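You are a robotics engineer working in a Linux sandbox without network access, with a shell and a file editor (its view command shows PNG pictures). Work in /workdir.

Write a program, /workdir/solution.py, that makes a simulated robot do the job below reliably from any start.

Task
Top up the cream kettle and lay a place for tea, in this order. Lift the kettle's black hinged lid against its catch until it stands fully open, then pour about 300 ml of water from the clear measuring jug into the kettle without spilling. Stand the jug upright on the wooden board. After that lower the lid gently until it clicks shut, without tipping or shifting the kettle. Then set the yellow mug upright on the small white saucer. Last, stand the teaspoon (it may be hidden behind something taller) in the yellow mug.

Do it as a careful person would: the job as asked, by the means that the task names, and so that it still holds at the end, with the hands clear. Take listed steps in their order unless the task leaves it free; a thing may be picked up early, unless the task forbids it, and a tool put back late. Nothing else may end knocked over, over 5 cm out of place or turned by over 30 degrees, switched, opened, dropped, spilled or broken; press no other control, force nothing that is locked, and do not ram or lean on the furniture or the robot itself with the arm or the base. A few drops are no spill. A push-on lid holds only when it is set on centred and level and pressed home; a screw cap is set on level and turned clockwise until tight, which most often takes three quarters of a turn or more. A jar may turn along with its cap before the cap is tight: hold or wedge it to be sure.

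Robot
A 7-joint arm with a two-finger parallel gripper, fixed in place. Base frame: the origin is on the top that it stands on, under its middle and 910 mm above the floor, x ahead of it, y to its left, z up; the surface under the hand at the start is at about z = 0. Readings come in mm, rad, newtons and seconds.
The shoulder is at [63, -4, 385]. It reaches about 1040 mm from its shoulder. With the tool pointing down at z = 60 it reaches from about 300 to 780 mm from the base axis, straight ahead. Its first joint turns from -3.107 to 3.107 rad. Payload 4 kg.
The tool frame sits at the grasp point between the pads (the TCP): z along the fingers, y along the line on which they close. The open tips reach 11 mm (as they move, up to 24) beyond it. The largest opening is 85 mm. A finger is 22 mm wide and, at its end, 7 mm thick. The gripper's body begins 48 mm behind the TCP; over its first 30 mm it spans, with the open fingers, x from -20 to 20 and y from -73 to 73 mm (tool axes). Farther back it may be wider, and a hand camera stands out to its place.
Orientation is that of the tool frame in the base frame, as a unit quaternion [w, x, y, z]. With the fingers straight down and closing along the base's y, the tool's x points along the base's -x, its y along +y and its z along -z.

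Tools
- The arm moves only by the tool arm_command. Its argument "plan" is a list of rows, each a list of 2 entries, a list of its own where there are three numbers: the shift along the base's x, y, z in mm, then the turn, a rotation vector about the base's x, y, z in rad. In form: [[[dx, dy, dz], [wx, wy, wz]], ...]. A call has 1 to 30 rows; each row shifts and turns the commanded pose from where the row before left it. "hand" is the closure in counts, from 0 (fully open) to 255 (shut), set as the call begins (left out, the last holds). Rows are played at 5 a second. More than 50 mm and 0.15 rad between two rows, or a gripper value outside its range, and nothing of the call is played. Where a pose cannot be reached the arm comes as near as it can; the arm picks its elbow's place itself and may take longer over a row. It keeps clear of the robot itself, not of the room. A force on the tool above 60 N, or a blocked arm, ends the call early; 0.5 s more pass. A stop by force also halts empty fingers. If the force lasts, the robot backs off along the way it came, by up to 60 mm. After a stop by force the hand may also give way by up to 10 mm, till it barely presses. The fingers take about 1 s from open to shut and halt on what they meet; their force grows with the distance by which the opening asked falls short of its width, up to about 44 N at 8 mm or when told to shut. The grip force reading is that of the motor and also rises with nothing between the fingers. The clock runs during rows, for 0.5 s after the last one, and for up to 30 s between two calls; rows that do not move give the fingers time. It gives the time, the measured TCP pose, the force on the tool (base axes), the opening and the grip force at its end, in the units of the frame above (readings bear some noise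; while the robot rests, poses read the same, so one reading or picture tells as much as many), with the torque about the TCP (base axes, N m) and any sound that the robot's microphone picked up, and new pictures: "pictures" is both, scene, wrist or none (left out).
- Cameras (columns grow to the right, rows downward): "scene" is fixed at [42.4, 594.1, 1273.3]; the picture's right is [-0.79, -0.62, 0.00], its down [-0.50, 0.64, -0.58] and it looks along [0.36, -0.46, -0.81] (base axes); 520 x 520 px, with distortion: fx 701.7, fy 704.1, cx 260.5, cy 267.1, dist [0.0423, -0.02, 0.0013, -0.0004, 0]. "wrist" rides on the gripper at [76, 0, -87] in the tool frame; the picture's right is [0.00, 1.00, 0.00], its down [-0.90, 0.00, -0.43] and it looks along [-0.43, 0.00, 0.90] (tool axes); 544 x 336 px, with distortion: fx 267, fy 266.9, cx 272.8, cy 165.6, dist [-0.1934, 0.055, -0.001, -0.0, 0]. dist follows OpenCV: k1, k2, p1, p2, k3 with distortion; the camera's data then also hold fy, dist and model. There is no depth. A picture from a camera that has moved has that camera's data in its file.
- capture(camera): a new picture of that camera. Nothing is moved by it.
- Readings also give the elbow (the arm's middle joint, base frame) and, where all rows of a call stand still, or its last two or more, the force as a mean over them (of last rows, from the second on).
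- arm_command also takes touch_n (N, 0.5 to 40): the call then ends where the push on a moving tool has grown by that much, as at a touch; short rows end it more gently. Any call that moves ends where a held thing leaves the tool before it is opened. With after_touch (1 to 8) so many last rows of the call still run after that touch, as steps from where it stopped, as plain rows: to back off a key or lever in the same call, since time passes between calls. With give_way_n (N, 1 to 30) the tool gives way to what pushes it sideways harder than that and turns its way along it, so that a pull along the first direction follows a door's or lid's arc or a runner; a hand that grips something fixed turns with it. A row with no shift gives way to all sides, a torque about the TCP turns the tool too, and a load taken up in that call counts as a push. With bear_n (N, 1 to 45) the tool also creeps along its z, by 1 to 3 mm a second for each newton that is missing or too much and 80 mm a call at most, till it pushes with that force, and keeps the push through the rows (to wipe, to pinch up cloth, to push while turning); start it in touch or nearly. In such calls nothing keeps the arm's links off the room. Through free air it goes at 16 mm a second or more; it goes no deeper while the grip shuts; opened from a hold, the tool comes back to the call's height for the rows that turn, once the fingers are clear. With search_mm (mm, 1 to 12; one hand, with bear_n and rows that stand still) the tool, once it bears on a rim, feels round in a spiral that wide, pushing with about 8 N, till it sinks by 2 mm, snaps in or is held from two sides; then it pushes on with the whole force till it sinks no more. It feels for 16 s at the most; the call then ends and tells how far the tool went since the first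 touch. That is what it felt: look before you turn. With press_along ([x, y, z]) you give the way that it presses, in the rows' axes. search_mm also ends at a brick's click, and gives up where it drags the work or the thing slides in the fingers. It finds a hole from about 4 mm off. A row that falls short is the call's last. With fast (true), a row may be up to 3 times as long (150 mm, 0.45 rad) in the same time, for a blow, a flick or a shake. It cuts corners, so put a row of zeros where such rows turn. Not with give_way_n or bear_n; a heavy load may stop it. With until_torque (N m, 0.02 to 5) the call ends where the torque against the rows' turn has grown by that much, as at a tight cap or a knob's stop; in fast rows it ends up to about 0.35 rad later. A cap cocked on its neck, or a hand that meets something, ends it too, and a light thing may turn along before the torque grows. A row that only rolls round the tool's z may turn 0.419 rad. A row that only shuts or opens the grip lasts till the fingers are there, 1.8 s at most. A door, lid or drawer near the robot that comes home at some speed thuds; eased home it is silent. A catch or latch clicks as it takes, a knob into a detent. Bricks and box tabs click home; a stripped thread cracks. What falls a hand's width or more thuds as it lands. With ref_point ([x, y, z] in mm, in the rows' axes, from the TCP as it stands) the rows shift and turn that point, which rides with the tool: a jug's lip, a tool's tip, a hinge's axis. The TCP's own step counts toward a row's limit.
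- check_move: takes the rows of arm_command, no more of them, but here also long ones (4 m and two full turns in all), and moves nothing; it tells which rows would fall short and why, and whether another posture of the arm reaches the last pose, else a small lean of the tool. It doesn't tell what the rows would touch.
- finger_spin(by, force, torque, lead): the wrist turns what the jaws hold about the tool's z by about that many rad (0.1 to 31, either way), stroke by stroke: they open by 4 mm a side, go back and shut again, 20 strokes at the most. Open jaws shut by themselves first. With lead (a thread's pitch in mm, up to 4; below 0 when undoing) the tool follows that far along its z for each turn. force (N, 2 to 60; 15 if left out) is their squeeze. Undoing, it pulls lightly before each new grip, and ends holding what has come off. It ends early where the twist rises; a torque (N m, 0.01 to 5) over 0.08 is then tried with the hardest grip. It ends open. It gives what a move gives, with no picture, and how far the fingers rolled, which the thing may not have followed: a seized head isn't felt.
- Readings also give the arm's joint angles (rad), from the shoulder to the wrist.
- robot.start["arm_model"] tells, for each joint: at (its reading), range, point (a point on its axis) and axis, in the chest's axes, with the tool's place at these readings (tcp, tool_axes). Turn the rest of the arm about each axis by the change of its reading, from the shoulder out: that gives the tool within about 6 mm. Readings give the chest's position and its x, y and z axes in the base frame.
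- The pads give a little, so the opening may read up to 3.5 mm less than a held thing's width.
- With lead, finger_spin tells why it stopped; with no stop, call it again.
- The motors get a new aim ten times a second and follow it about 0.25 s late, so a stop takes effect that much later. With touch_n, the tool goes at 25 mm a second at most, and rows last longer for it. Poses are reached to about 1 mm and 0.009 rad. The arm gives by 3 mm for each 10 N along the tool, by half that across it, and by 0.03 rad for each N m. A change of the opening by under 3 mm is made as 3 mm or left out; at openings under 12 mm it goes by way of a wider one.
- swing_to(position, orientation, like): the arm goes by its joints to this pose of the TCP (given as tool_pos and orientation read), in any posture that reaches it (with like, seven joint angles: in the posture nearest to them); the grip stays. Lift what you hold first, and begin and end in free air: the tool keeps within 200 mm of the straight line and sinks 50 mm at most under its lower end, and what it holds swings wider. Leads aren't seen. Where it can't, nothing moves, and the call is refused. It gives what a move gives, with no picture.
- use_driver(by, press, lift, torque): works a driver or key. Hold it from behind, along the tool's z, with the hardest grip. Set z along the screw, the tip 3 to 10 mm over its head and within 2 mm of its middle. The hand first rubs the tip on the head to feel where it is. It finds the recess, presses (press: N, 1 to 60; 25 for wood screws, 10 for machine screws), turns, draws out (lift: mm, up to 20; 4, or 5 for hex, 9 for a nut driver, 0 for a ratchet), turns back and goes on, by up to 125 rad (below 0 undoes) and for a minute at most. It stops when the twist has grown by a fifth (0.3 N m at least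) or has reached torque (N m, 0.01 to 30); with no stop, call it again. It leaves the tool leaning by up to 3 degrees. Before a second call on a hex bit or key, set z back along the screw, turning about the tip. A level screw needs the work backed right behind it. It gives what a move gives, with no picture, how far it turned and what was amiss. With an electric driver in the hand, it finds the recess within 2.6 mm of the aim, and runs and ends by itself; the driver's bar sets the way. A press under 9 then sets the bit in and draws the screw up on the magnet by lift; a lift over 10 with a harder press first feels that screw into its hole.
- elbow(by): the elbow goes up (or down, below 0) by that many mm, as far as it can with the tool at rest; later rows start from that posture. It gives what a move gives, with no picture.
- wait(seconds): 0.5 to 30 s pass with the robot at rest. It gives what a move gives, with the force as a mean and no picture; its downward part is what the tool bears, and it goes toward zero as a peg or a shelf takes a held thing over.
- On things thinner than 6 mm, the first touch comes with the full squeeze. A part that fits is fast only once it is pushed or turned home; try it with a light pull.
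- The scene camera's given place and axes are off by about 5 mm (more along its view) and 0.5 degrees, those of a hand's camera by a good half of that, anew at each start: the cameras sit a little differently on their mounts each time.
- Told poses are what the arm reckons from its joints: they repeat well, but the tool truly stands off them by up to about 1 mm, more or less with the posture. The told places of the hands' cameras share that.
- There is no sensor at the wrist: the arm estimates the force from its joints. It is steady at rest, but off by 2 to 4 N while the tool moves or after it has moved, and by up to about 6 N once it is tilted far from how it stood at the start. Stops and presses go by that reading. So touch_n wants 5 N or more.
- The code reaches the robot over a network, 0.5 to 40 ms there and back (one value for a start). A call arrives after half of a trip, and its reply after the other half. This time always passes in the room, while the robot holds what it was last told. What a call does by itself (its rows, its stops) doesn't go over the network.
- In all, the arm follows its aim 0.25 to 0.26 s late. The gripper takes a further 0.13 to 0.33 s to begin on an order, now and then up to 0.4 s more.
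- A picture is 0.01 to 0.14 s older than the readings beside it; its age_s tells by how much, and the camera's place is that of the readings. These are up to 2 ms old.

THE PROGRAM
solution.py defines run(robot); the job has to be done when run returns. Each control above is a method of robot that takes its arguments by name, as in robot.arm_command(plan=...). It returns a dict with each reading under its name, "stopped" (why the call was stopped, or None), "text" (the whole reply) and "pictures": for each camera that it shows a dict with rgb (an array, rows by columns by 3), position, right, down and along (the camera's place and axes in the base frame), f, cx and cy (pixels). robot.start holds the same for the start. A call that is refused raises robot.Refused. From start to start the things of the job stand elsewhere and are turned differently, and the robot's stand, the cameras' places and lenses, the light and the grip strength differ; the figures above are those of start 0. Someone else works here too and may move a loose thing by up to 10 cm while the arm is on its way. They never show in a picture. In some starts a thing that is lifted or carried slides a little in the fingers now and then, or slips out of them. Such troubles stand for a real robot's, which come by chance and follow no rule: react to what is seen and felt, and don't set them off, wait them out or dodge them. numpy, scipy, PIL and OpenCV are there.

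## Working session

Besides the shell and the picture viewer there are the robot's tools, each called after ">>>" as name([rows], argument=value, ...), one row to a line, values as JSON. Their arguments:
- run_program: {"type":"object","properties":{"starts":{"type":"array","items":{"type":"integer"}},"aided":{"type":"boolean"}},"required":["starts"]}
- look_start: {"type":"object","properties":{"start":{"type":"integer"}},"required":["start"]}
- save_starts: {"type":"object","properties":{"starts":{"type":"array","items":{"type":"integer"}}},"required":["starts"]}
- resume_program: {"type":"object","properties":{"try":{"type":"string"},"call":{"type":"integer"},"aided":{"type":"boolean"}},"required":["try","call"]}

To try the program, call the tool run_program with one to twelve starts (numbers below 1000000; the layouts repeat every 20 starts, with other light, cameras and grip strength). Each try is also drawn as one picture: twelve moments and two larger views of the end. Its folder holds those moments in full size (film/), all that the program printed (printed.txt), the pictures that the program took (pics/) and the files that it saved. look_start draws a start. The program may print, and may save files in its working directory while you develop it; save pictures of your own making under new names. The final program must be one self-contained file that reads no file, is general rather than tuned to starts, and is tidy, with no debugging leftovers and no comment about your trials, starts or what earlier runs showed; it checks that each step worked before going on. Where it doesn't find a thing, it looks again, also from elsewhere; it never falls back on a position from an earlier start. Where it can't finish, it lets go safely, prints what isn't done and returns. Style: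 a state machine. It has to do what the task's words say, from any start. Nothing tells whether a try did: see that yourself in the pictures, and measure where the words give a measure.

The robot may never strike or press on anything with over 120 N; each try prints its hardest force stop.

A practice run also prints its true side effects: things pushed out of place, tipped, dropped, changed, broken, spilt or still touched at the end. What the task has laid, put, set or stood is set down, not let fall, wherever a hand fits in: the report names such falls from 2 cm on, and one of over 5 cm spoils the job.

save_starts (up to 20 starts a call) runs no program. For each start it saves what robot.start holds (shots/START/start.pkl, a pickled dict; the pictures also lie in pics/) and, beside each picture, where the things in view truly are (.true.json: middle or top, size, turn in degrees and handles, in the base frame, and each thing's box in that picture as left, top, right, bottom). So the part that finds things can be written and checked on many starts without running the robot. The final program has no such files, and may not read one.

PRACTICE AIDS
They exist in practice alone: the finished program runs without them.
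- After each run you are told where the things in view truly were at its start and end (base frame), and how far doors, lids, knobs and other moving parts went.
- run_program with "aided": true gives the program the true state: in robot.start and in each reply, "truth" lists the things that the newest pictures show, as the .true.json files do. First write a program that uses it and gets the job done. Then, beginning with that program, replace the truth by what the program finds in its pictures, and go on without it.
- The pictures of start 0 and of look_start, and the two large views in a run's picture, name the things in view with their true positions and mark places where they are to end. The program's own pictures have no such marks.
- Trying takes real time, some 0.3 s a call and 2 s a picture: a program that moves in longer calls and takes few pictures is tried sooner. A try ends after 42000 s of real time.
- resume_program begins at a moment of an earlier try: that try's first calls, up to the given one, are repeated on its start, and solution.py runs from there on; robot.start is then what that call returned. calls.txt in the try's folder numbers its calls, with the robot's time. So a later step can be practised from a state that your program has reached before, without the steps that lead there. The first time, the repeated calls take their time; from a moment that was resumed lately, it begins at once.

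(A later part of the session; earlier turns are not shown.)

View /workdir/view/sc0.png

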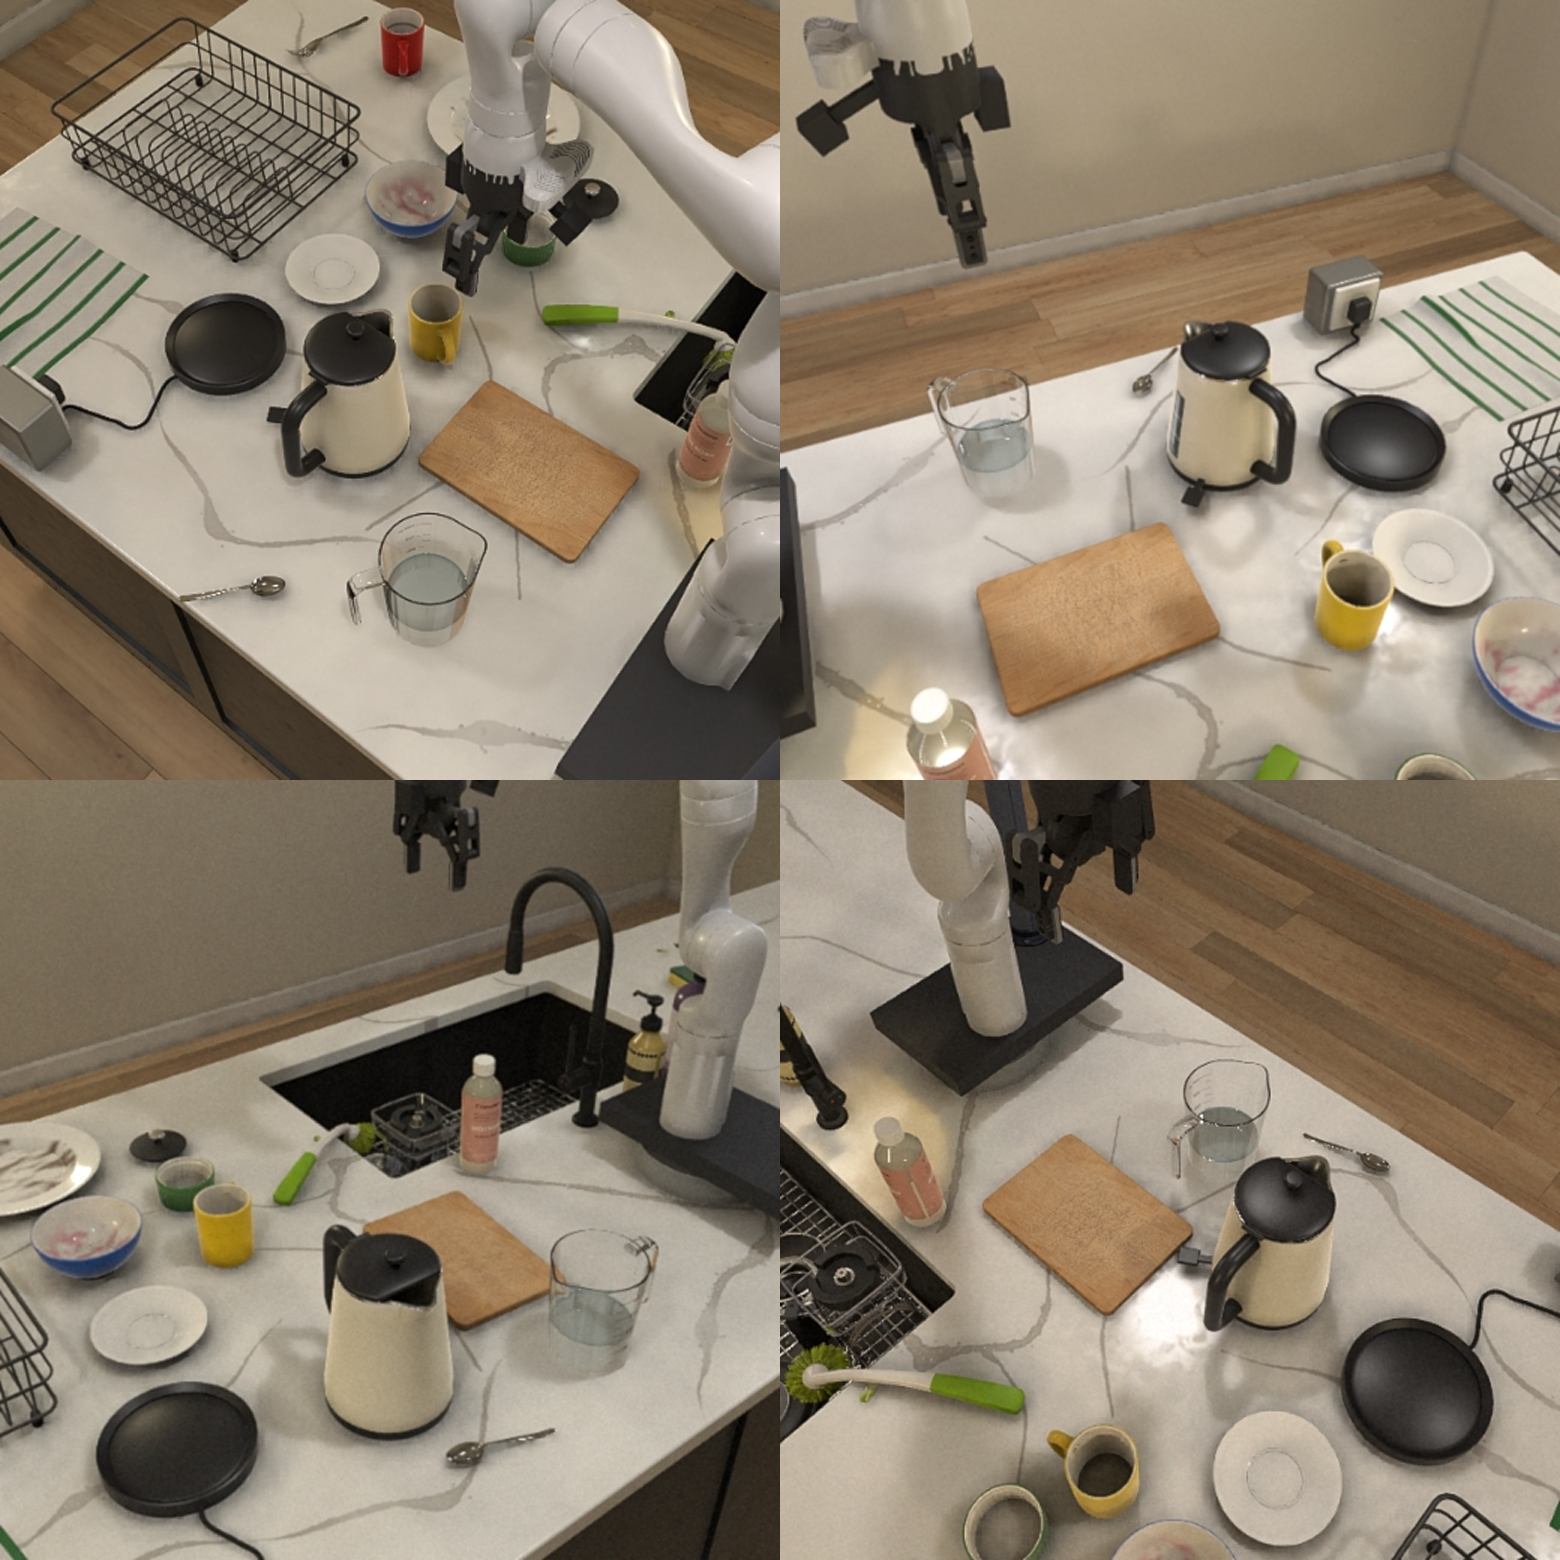

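View /workdir/view/sc1.png

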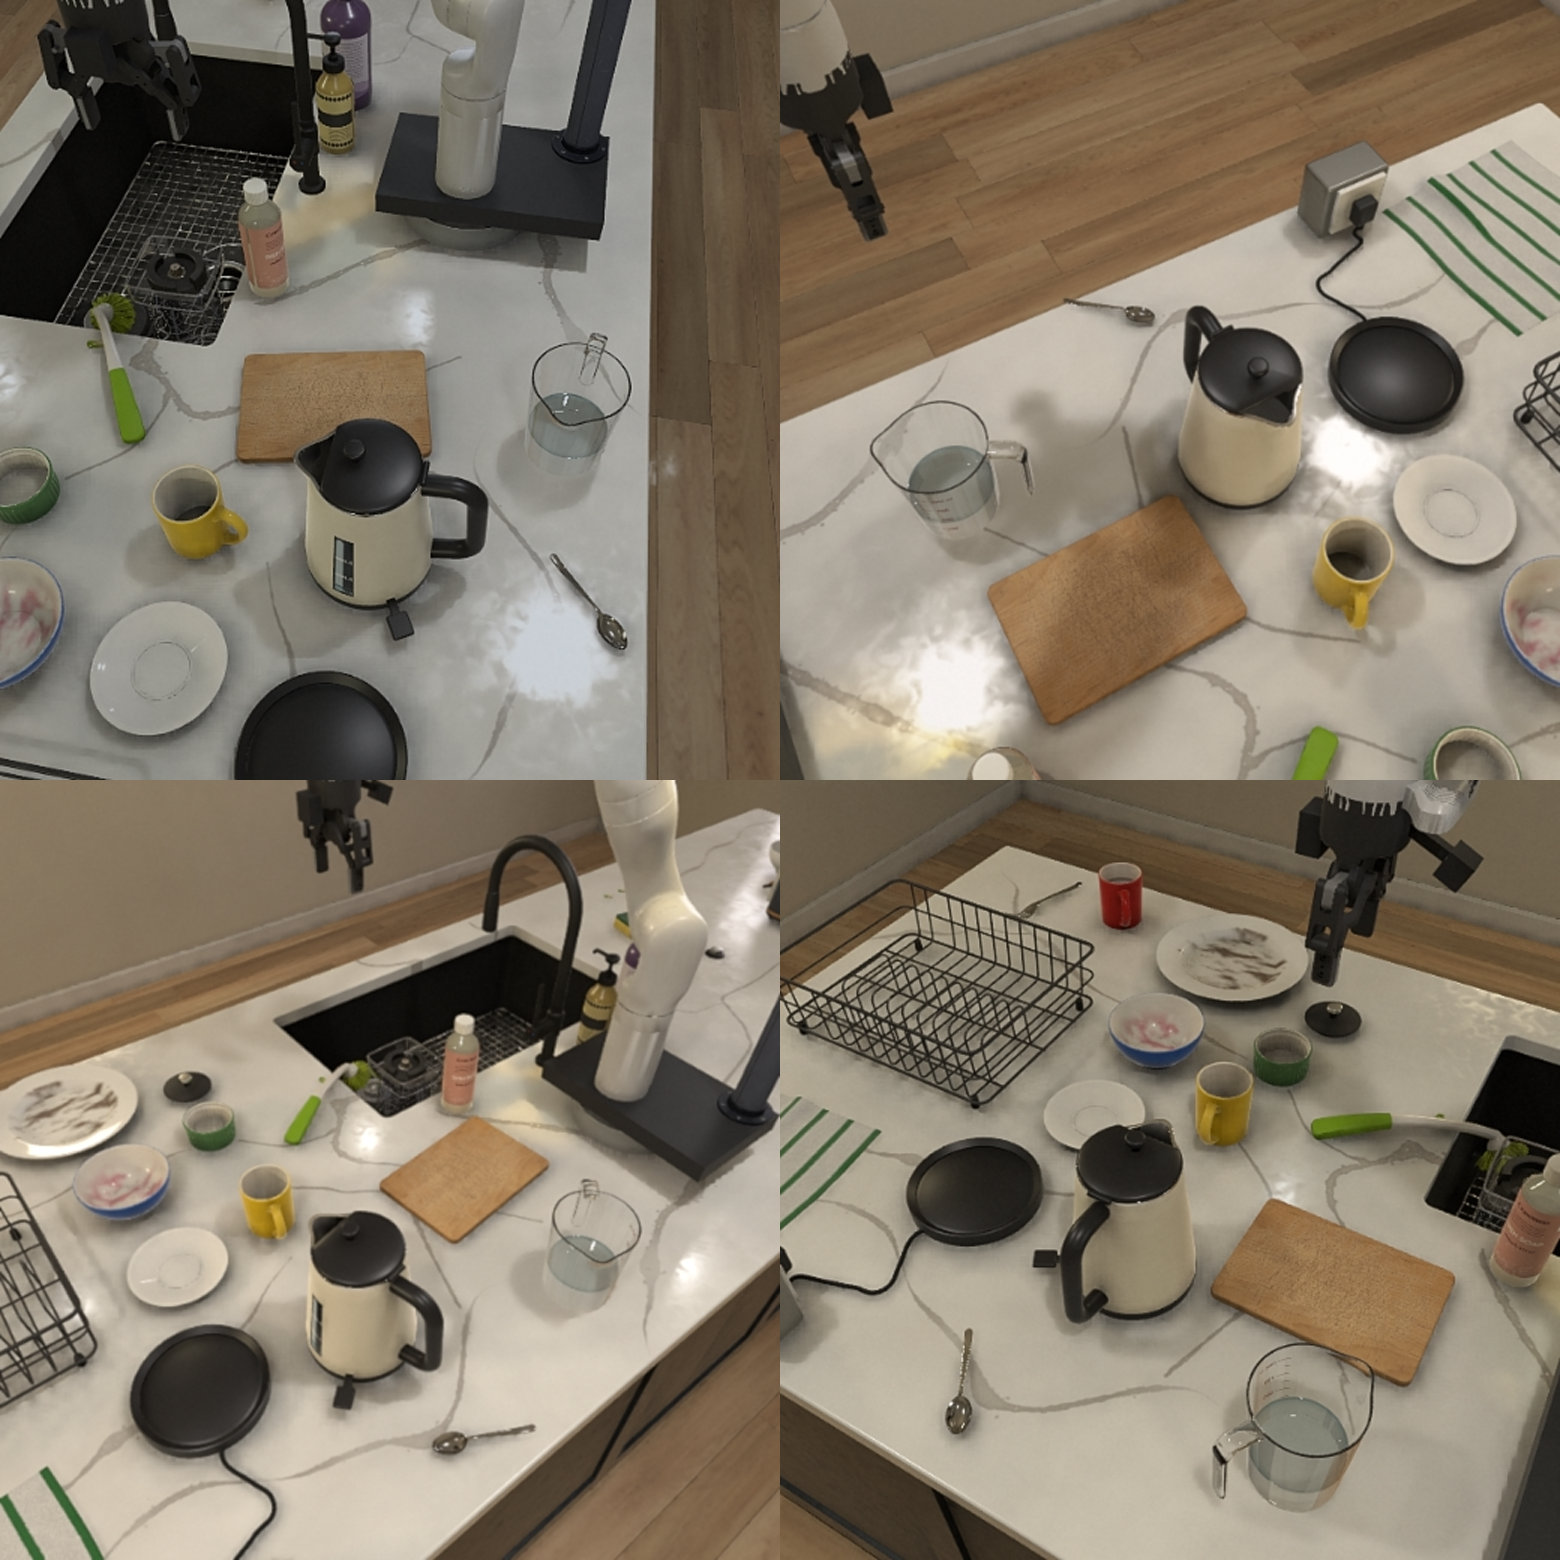

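View /workdir/view/sc2.png

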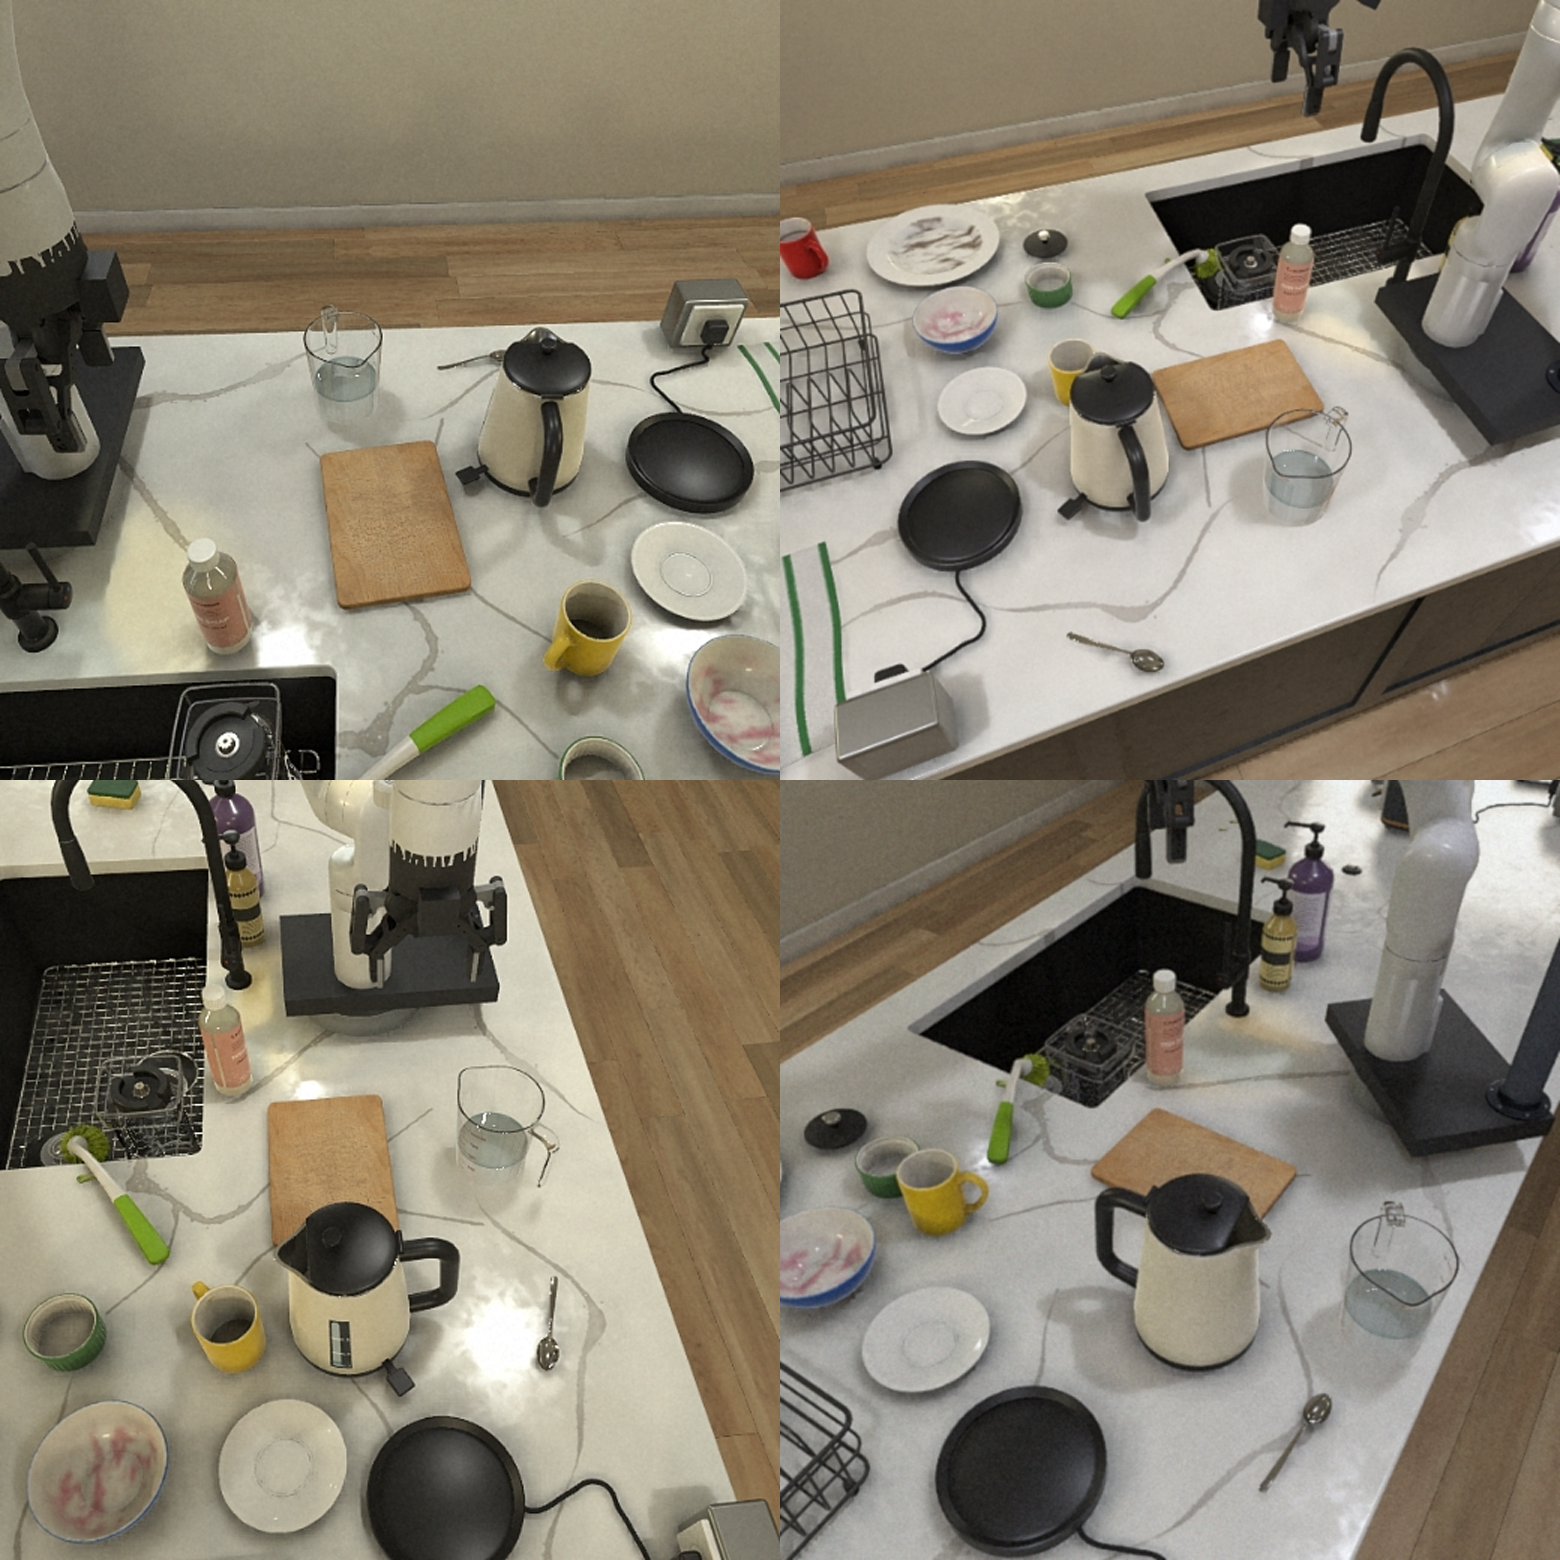

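```bash
cd /workdir; cat > dev/mont2.py <<'E'
import cv2,numpy as np
ims=[cv2.imread(f'shots/{s}/pics/000_scene.png') for s in range(12,20)]+[np.zeros((520,520,3),np.uint8)]
cv2.imwrite('view/a.png',np.vstack([np.hstack(ims[i:i+3]) for i in (0,3,6)]))
ims=[cv2.imread(f'shots/{s}/pics/000_wrist.png') for s in range(0,12)]
cv2.imwrite('view/b.png',np.vstack([np.hstack(ims[i:i+3]) for i in (0,3,6,9)]))
E
python3 dev/mont2.py
```

```text
(no output)
```

View /workdir/view/a.png

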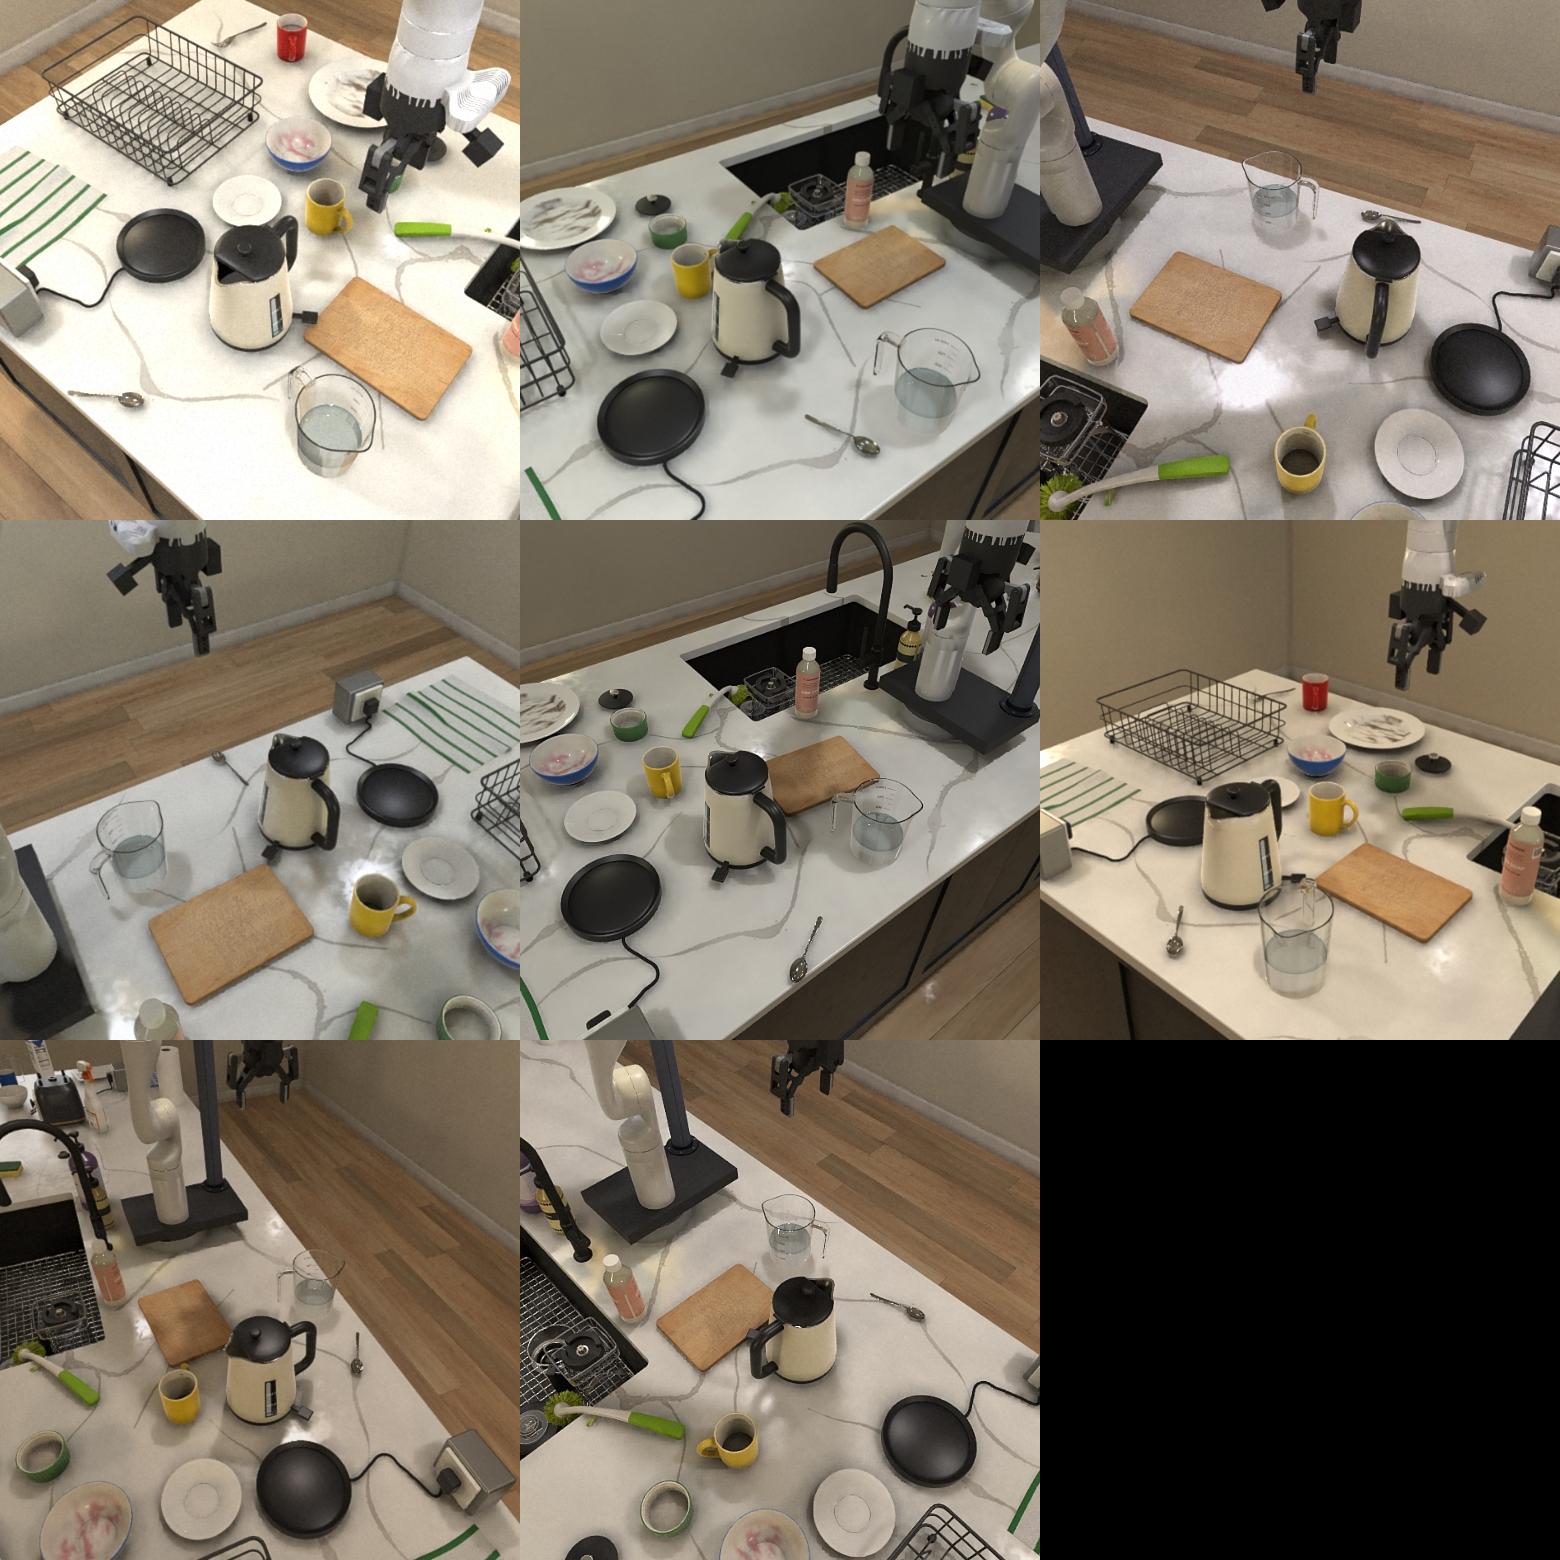

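View /workdir/view/b.png

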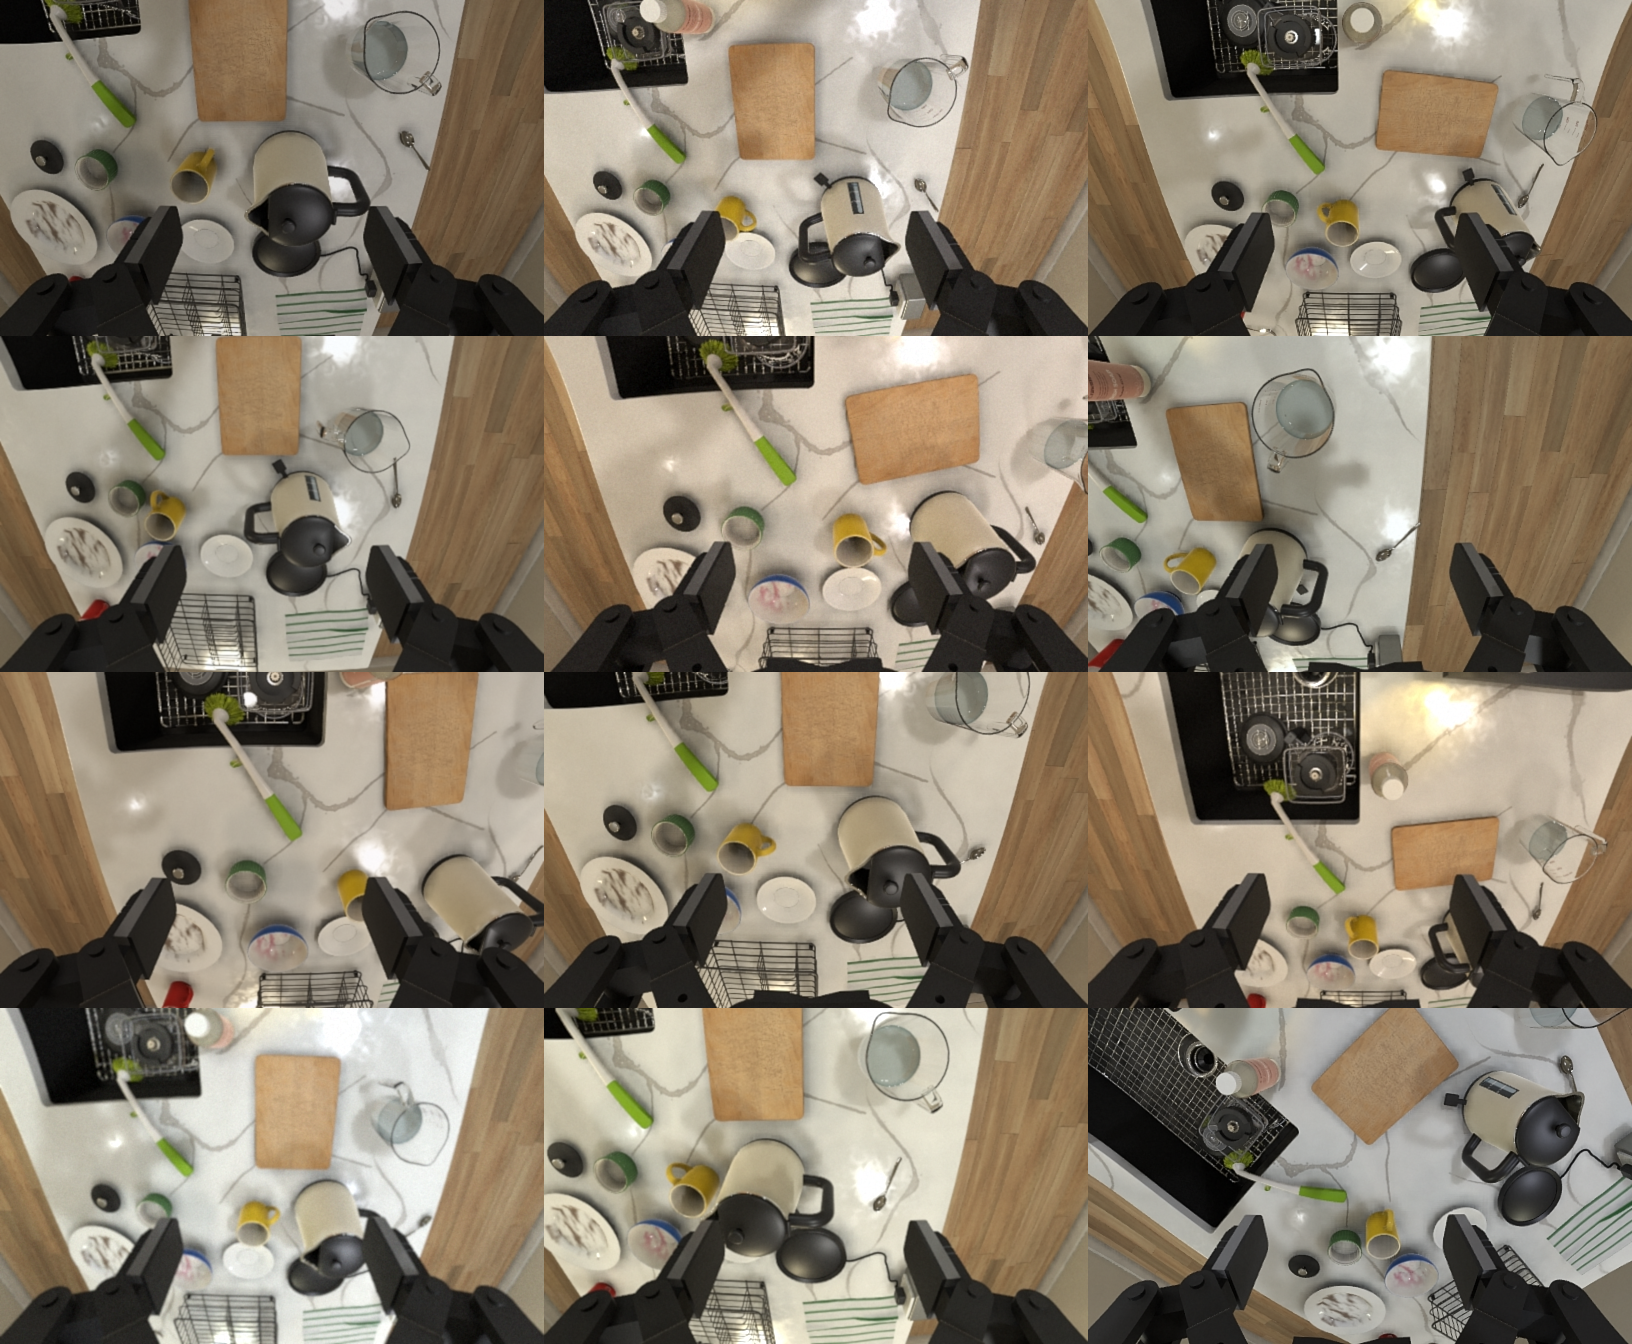

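```bash
cd /workdir; cat > dev/base0.py <<'E'
import numpy as np, pickle
from scipy.spatial.transform import Rotation as Rot
def unit(v):
    v=np.asarray(v,float); return v/np.linalg.norm(v)
def pose(r):
    w,x,y,z=r['orientation']
    return np.array(r['tool_pos'],float),Rot.from_quat([x,y,z,w]).as_matrix()
def quat(R):
    x,y,z,w=Rot.from_matrix(R).as_quat(); return [w,x,y,z]
class B:
    def __init__(s,robot):
        s.robot=robot; s.r=robot.start; s.log=[]
        p,R=pose(s.r); c=s.r['pictures']['wrist']
        s.cp=R.T@(np.array(c['position'])-p); s.cR=R.T@np.array([c['right'],c['down'],c['along']]).T
    def rows(s,p1,R1,step=45,astep=.14):
        p,R=pose(s.r); d=np.array(p1)-p; w=Rot.from_matrix(R1@R.T).as_rotvec()
        n=int(max(1,np.ceil(np.linalg.norm(d)/step),np.ceil(np.linalg.norm(w)/astep)))
        return [[(d/n).tolist(),(w/n).tolist()]]*n
    def cmd(s,rows,**k):
        s.r=s.robot.arm_command(plan=rows,**k); return s.r
    def go(s,p1,R1,step=45,astep=.14,**k):
        rows=s.rows(p1,R1,step,astep)
        while len(rows)>30:
            s.cmd(rows[:30]); rows=rows[30:]
        s.cmd(rows,**k)
        p,R=pose(s.r)
        e=np.linalg.norm(p-p1); a=np.linalg.norm(Rot.from_matrix(R1@R.T).as_rotvec())
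        if e>3 or a>.02 or s.r['stopped']: print('short',round(e,1),round(a,3),s.r['stopped'],s.r['joint angles'])
        return s.r
    def campose(s,eye,at,down):
        al=unit(np.array(at,float)-eye); rt=unit(np.cross(down,al)); dn=np.cross(al,rt)
        R=np.array([rt,dn,al]).T@s.cR.T
        return np.array(eye)-R@s.cp,R
    def snap(s,tag,cam='wrist'):
        r=s.robot.capture(camera=cam)
        s.log.append(dict(tag=tag,pic=r['pictures'][cam],r={k:v for k,v in s.r.items() if k not in('pictures','scene','wrist')},truth=r.get('truth')))
        return r
    def save(s):
        pickle.dump(s.log,open('log.pkl','wb'))
def truth(r):
    return {t['name']:t for t in r['truth']}
E
cat > dev/e1.py <<'E'
def run(robot):
    b=B(robot)
    print(robot.start.keys()); print(robot.start['truth'])
    T=truth(robot.start)
    p,R=pose(b.r)
    r=b.go(p+[50,0,0],R); print(r['text']); print(r.keys())
    r=robot.check_move(plan=[[[600,0,0],[0,0,0]]]); print(r['text']); print({k:v for k,v in r.items()})
    r=robot.check_move(plan=[[[0,0,0],[0,0,3]],[[0,0,0],[0,0,3]]]); print(r['text'])
    r=robot.check_move(plan=[[[0,0,0],[0,0,-3]],[[0,0,0],[0,0,-3]]]); print(r['text'])
    r=robot.wait(seconds=1); print(r['text'])
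    r=b.snap('x'); print(r['text'],r.keys())
    for h in (100,200,255,0):
        r=b.cmd([[[0,0,0],[0,0,0]]]*7,hand=h); print(h,r['width'],r['grasp_force'],r['time_s']); b.snap('hand%d'%h)
    for n,z,d in(('measuring jug',145,200),('kettle',200,200),('mug',95,200),('teaspoon',0,200)):
        c=np.array(T[n]['centre']); c[2]=z
        p,R=b.campose(c+[0,0,d+20],c,[1,0,0])
        p0,R0=pose(b.r); b.go([p0[0],p0[1],400],R0); b.go([p[0],p[1],400],R)
        b.go(p,R); b.snap(n+' top'); print(n,b.r['joint angles'],b.r['ft_force'],b.r['wrist_torque'])
    b.snap('sc','scene')
    b.save()
E
cat dev/base0.py dev/e1.py > solution.py
```

```text
(no output)
```

>>> run_program(starts=[0], aided=true)

```text
start 0: the program ran to its end; ended at 33 s after 31 calls; force stops 0; side effects: none; picture: runs/002_start0/film.png
truly, at the start (base frame, mm): kettle lid middle [609.0, -27.0, 199.0], turned to -0.0 degrees (shut 0.0, open 82.0); measuring jug middle [374.0, 135.0, 73.0], turned 56.0 degrees; kettle middle [610.0, 1.0, 98.0], turned 90.0 degrees; board top [380.0, -130.0, 14.0], turned 0.0 degrees; mug middle [602.0, -219.0, 48.0], turned 145.0 degrees; saucer top [827.0, -240.0, 6.0], turned -84.0 degrees; teaspoon middle [579.0, 261.0, 7.0], turned -135.0 degrees; dish soap cap middle [193.0, -274.0, 183.0], turned -110.0 degrees
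truly, at the end (base frame, mm): kettle lid middle [609.0, -27.0, 199.0], turned to -0.0 degrees (shut 0.0, open 82.0); measuring jug middle [374.0, 135.0, 73.0], turned 56.0 degrees; kettle middle [610.0, 1.0, 98.0], turned 90.0 degrees; board top [380.0, -130.0, 14.0], turned 0.0 degrees; mug middle [602.0, -219.0, 48.0], turned 145.0 degrees; saucer top [827.0, -240.0, 6.0], turned -84.0 degrees; teaspoon middle [579.0, 261.0, 7.0], turned -135.0 degrees; kettle base cord middle [906.0, 146.0, 6.0]; kettle base middle [862.0, -30.0, 12.0], turned 0.0 degrees; kettle plug middle [970.0, 217.0, 58.0], turned 0.0 degrees; wooden board middle [380.0, -130.0, 7.0], turned 0.0 degrees
truly, parts that move: kettle lid turns from 0 (shut) to 82 (open) degrees: -0 at the start, -0 to -0 on the way, -0 at the end; kettle switch turns from 0 (shut) to 14 (open) degrees: -0 at the start, -0 to -0 on the way, -0 at the end
, 98.0], 'size': [219.0, 156.0, 196.0], 'yaw': 90.0, 'tilt': 0, 'foot_top_z': [0.0, 196.0], 'handles': [[610.0, 95.0, 113.0]]}, {'name': 'board', 'top': [380.0, -130.0, 14.0], 'size': [239.0, 162.0], 'yaw': 0.0}, {'name': 'mug', 'centre': [602.0, -219.0, 48.0], 'size': [116.0, 78.0, 95.0], 'yaw': 145.0, 'tilt': 0, 'foot_top_z': [0.0, 95.0], 'handles': [[559.0, -188.0, 56.0]]}, {'name': 'saucer', 'top': [827.0, -240.0, 6.0], 'size': [70.0, 70.0], 'yaw': -84.0}, {'name': 'teaspoon', 'centre': [579.0, 261.0, 7.0], 'size': [140.0, 29.0, 14.0], 'yaw': -135.0, 'tilt': 0, 'foot_top_z': [0.0, 14.0], 'handles': [[593.0, 275.0, 7.0]]}, {'name': 'dish soap cap', 'centre': [193.0, -274.0, 183.0], 'size': [32.0, 32.0, 21.0], 'yaw': -110.0, 'tilt': 0, 'foot_top_z': [172.0, 193.0]}], 'pictures': {}}
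every row is in reach
would fall short: row 1, 2 (row 1: joint 6, 7 at its end (1 is at the shoulder); short by 2.0 mm and 1.955 rad; another posture of the arm reaches the last pose)
time_s: 2.6
tool_pos: [483.3, -65.8, 452.0]
orientation: [0.0, -0.001, 1.0, -0.001]
ft_force: [-0.2, 0.8, -0.2]
mean force: [-0.24, 0.77, -0.21]
wrist_torque: [-0.18, -0.01, -0.01]
width: 85.1
grasp_force: 0.1
joint angles: [0.504, 0.36, 0.979, 1.408, -0.297, 1.527, -2.684]
elbow: [198.0, 67.0, 776.8]
chest position: [0.2, 0.1, 384.9]
chest axes: [[1.0, 0.0, 0.0], [0.0, 1.0, 0.0], [0.0, 0.0, 1.0]]
taken dict_keys(['stopped', 'text', 'taken', 'truth', 'pictures'])
100 52.4 0.0 5.2
200 18.4 0.0 7.8
255 0.0 32.2 10.2
0 85.1 0.1 13.4
measuring jug [0.789, 0.761, 0.874, 1.613, -0.532, 1.513, -2.906] [0.2, -0.2, 0.4] [0.27, -0.04, 0.1]
short 108.1 0.008 None [0.246, 0.829, 0.473, 0.752, -0.309, 2.051, -3.061]
short 81.7 0.01 None [0.155, 0.951, 0.398, 0.607, -0.288, 2.053, -3.063]
kettle [0.155, 0.951, 0.398, 0.607, -0.288, 2.053, -3.063] [-1.2, 0.6, -0.3] [0.16, -0.07, 0.0]
short 35.5 0.011 None [0.154, 0.939, 0.398, 0.614, -0.29, 2.051, -3.058]
short 235.8 0.023 None [0.093, 0.939, 0.295, 0.593, -0.204, 2.051, -3.058]
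short 40.6 0.008 None [-0.248, 1.321, 0.143, 0.188, -0.002, 2.056, -2.822]
mug [-0.248, 1.321, 0.143, 0.188, -0.002, 2.056, -2.822] [-1.3, 0.8, -0.2] [-0.1, -0.13, -0.03]
short 162.6 0.012 None [-0.246, 1.283, 0.143, 0.239, -0.002, 2.032, -2.82]
short 271.8 0.013 None [0.079, 1.089, 0.349, 0.468, -0.272, 2.042, -3.054]
short 111.1 0.008 None [0.506, 1.4, 1.388, 0.586, -1.292, 2.051, -3.063]
teaspoon [0.506, 1.4, 1.388, 0.586, -1.292, 2.051, -3.063] [-0.3, -0.4, 0.0] [0.2, -0.06, 0.04]
```

```bash
cd /workdir; ls -R runs/002_start0 | head -80; cut -c1-600 runs/002_start0/printed.txt | head -24; cat runs/002_start0/calls.txt | cut -c1-200 | head -12
```

```text
runs/002_start0:
calls.txt
film
film.png
log.pkl
pics
printed.txt
solution.py

runs/002_start0/film:
00_0s.png
01_5s.png
02_5s.png
03_10s.png
04_17s.png
05_22s.png
06_22s.png
07_27s.png
08_33s.png
09_33s.png
10_33s.png
11_33s.png

runs/002_start0/pics:
000_scene.json
000_scene.png
000_wrist.json
000_wrist.png
006_wrist.json
006_wrist.png
009_wrist.json
009_wrist.png
011_wrist.json
011_wrist.png
014_wrist.json
014_wrist.png
016_wrist.json
016_wrist.png
021_wrist.json
021_wrist.png
026_wrist.json
026_wrist.png
031_wrist.json
031_wrist.png
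036_wrist.json
036_wrist.png
037_scene.json
037_scene.png
dict_keys(['stopped', 'text', 'time_s', 'tool_pos', 'orientation', 'ft_force', 'wrist_torque', 'width', 'grasp_force', 'joint angles', 'elbow', 'chest position', 'chest axes', 'truth', 'pictures', 'arm_model'])
[{'name': 'kettle lid', 'centre': [609.0, -27.0, 199.0], 'handles': [[610.0, -43.0, 222.0]], 'moves': 'turns', 'axis': [-1.0, 0.0, 0.0], 'pivot': [610.0, 32.0, 199.0], 'now': -0.0, 'shut_open': [0.0, 82.0]}, {'name': 'measuring jug', 'centre': [374.0, 135.0, 73.0], 'size': [173.0, 120.0, 145.0], 'yaw': 56.0, 'tilt': 0, 'foot_top_z': [0.0, 145.0], 'handles': [[420.0, 201.0, 80.0]]}, {'name': 'kettle', 'centre': [610.0, 1.0, 98.0], 'size': [219.0, 156.0, 196.0], 'yaw': 90.0, 'tilt': 0, 'foot_top_z': [0.0, 196.0], 'handles': [[610.0, 95.0, 113.0]]}, {'name': 'board', 'top': [380.0, -130.0, 14.0],
time_s: 1.0
tool_pos: [483.7, -66.1, 451.7]
orientation: [-0.002, 0.0, 1.0, -0.001]
ft_force: [-0.3, 0.7, -0.4]
wrist_torque: [-0.1, -0.04, 0.0]
width: 85.1
grasp_force: 0.0
joint angles: [0.503, 0.365, 0.977, 1.403, -0.297, 1.531, -2.684]
elbow: [200.0, 67.0, 775.8]
joints allow a turn about the tool's z of: [1.047, -6.109]
chest position: [0.2, 0.1, 384.9]
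chest axes: [[1.0, 0.0, 0.0], [0.0, 1.0, 0.0], [0.0, 0.0, 1.0]]
dict_keys(['stopped', 'text', 'time_s', 'tool_pos', 'orientation', 'ft_force', 'wrist_torque', 'width', 'grasp_force', 'joint angles', 'elbow', "joints allow a turn about the tool's z of", 'chest position', 'chest axes', 'truth', 'pictures'])
would fall short: row 1 (row 1: joint 6 at its end (1 is at the shoulder); short by 396.0 mm and 0.0 rad; no clear posture reaches the last pose from here)
{'stopped': None, 'text': 'would fall short: row 1 (row 1: joint 6 at its end (1 is at the shoulder); short by 396.0 mm and 0.0 rad; no clear posture reaches the last pose from here)', 'would fall short': 'row 1 (row 1: joint 6 at its end (1 is at the shoulder); short by 396.0 mm and 0.0 rad; no clear posture reaches the last pose from here)', 'truth': [{'name': 'kettle lid', 'centre': [609.0, -27.0, 199.0], 'handles': [[610.0, -43.0, 222.0]], 'moves': 'turns', 'axis': [-1.0, 0.0, 0.0], 'pivot': [610.0, 32.0, 199.0], 'now': -0.0, 'shut_open': [0.0, 82.0]}, {'name': 'measuring jug', 'centre': [
every row is in reach
would fall short: row 1, 2 (row 1: joint 6, 7 at its end (1 is at the shoulder); short by 2.0 mm and 1.955 rad; another posture of the arm reaches the last pose)
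time_s: 2.6
tool_pos: [483.3, -65.8, 452.0]
orientation: [0.0, -0.001, 1.0, -0.001]
ft_force: [-0.2, 0.8, -0.2]
mean force: [-0.24, 0.77, -0.21]
1 1.0 s arm_command
2 1.0 s check_move
3 1.0 s check_move
4 1.1 s check_move
5 2.6 s wait
6 2.7 s capture
7 5.2 s arm_command
8 5.2 s capture
9 7.8 s arm_command
10 7.8 s capture
11 10.2 s arm_command
12 10.2 s capture
```

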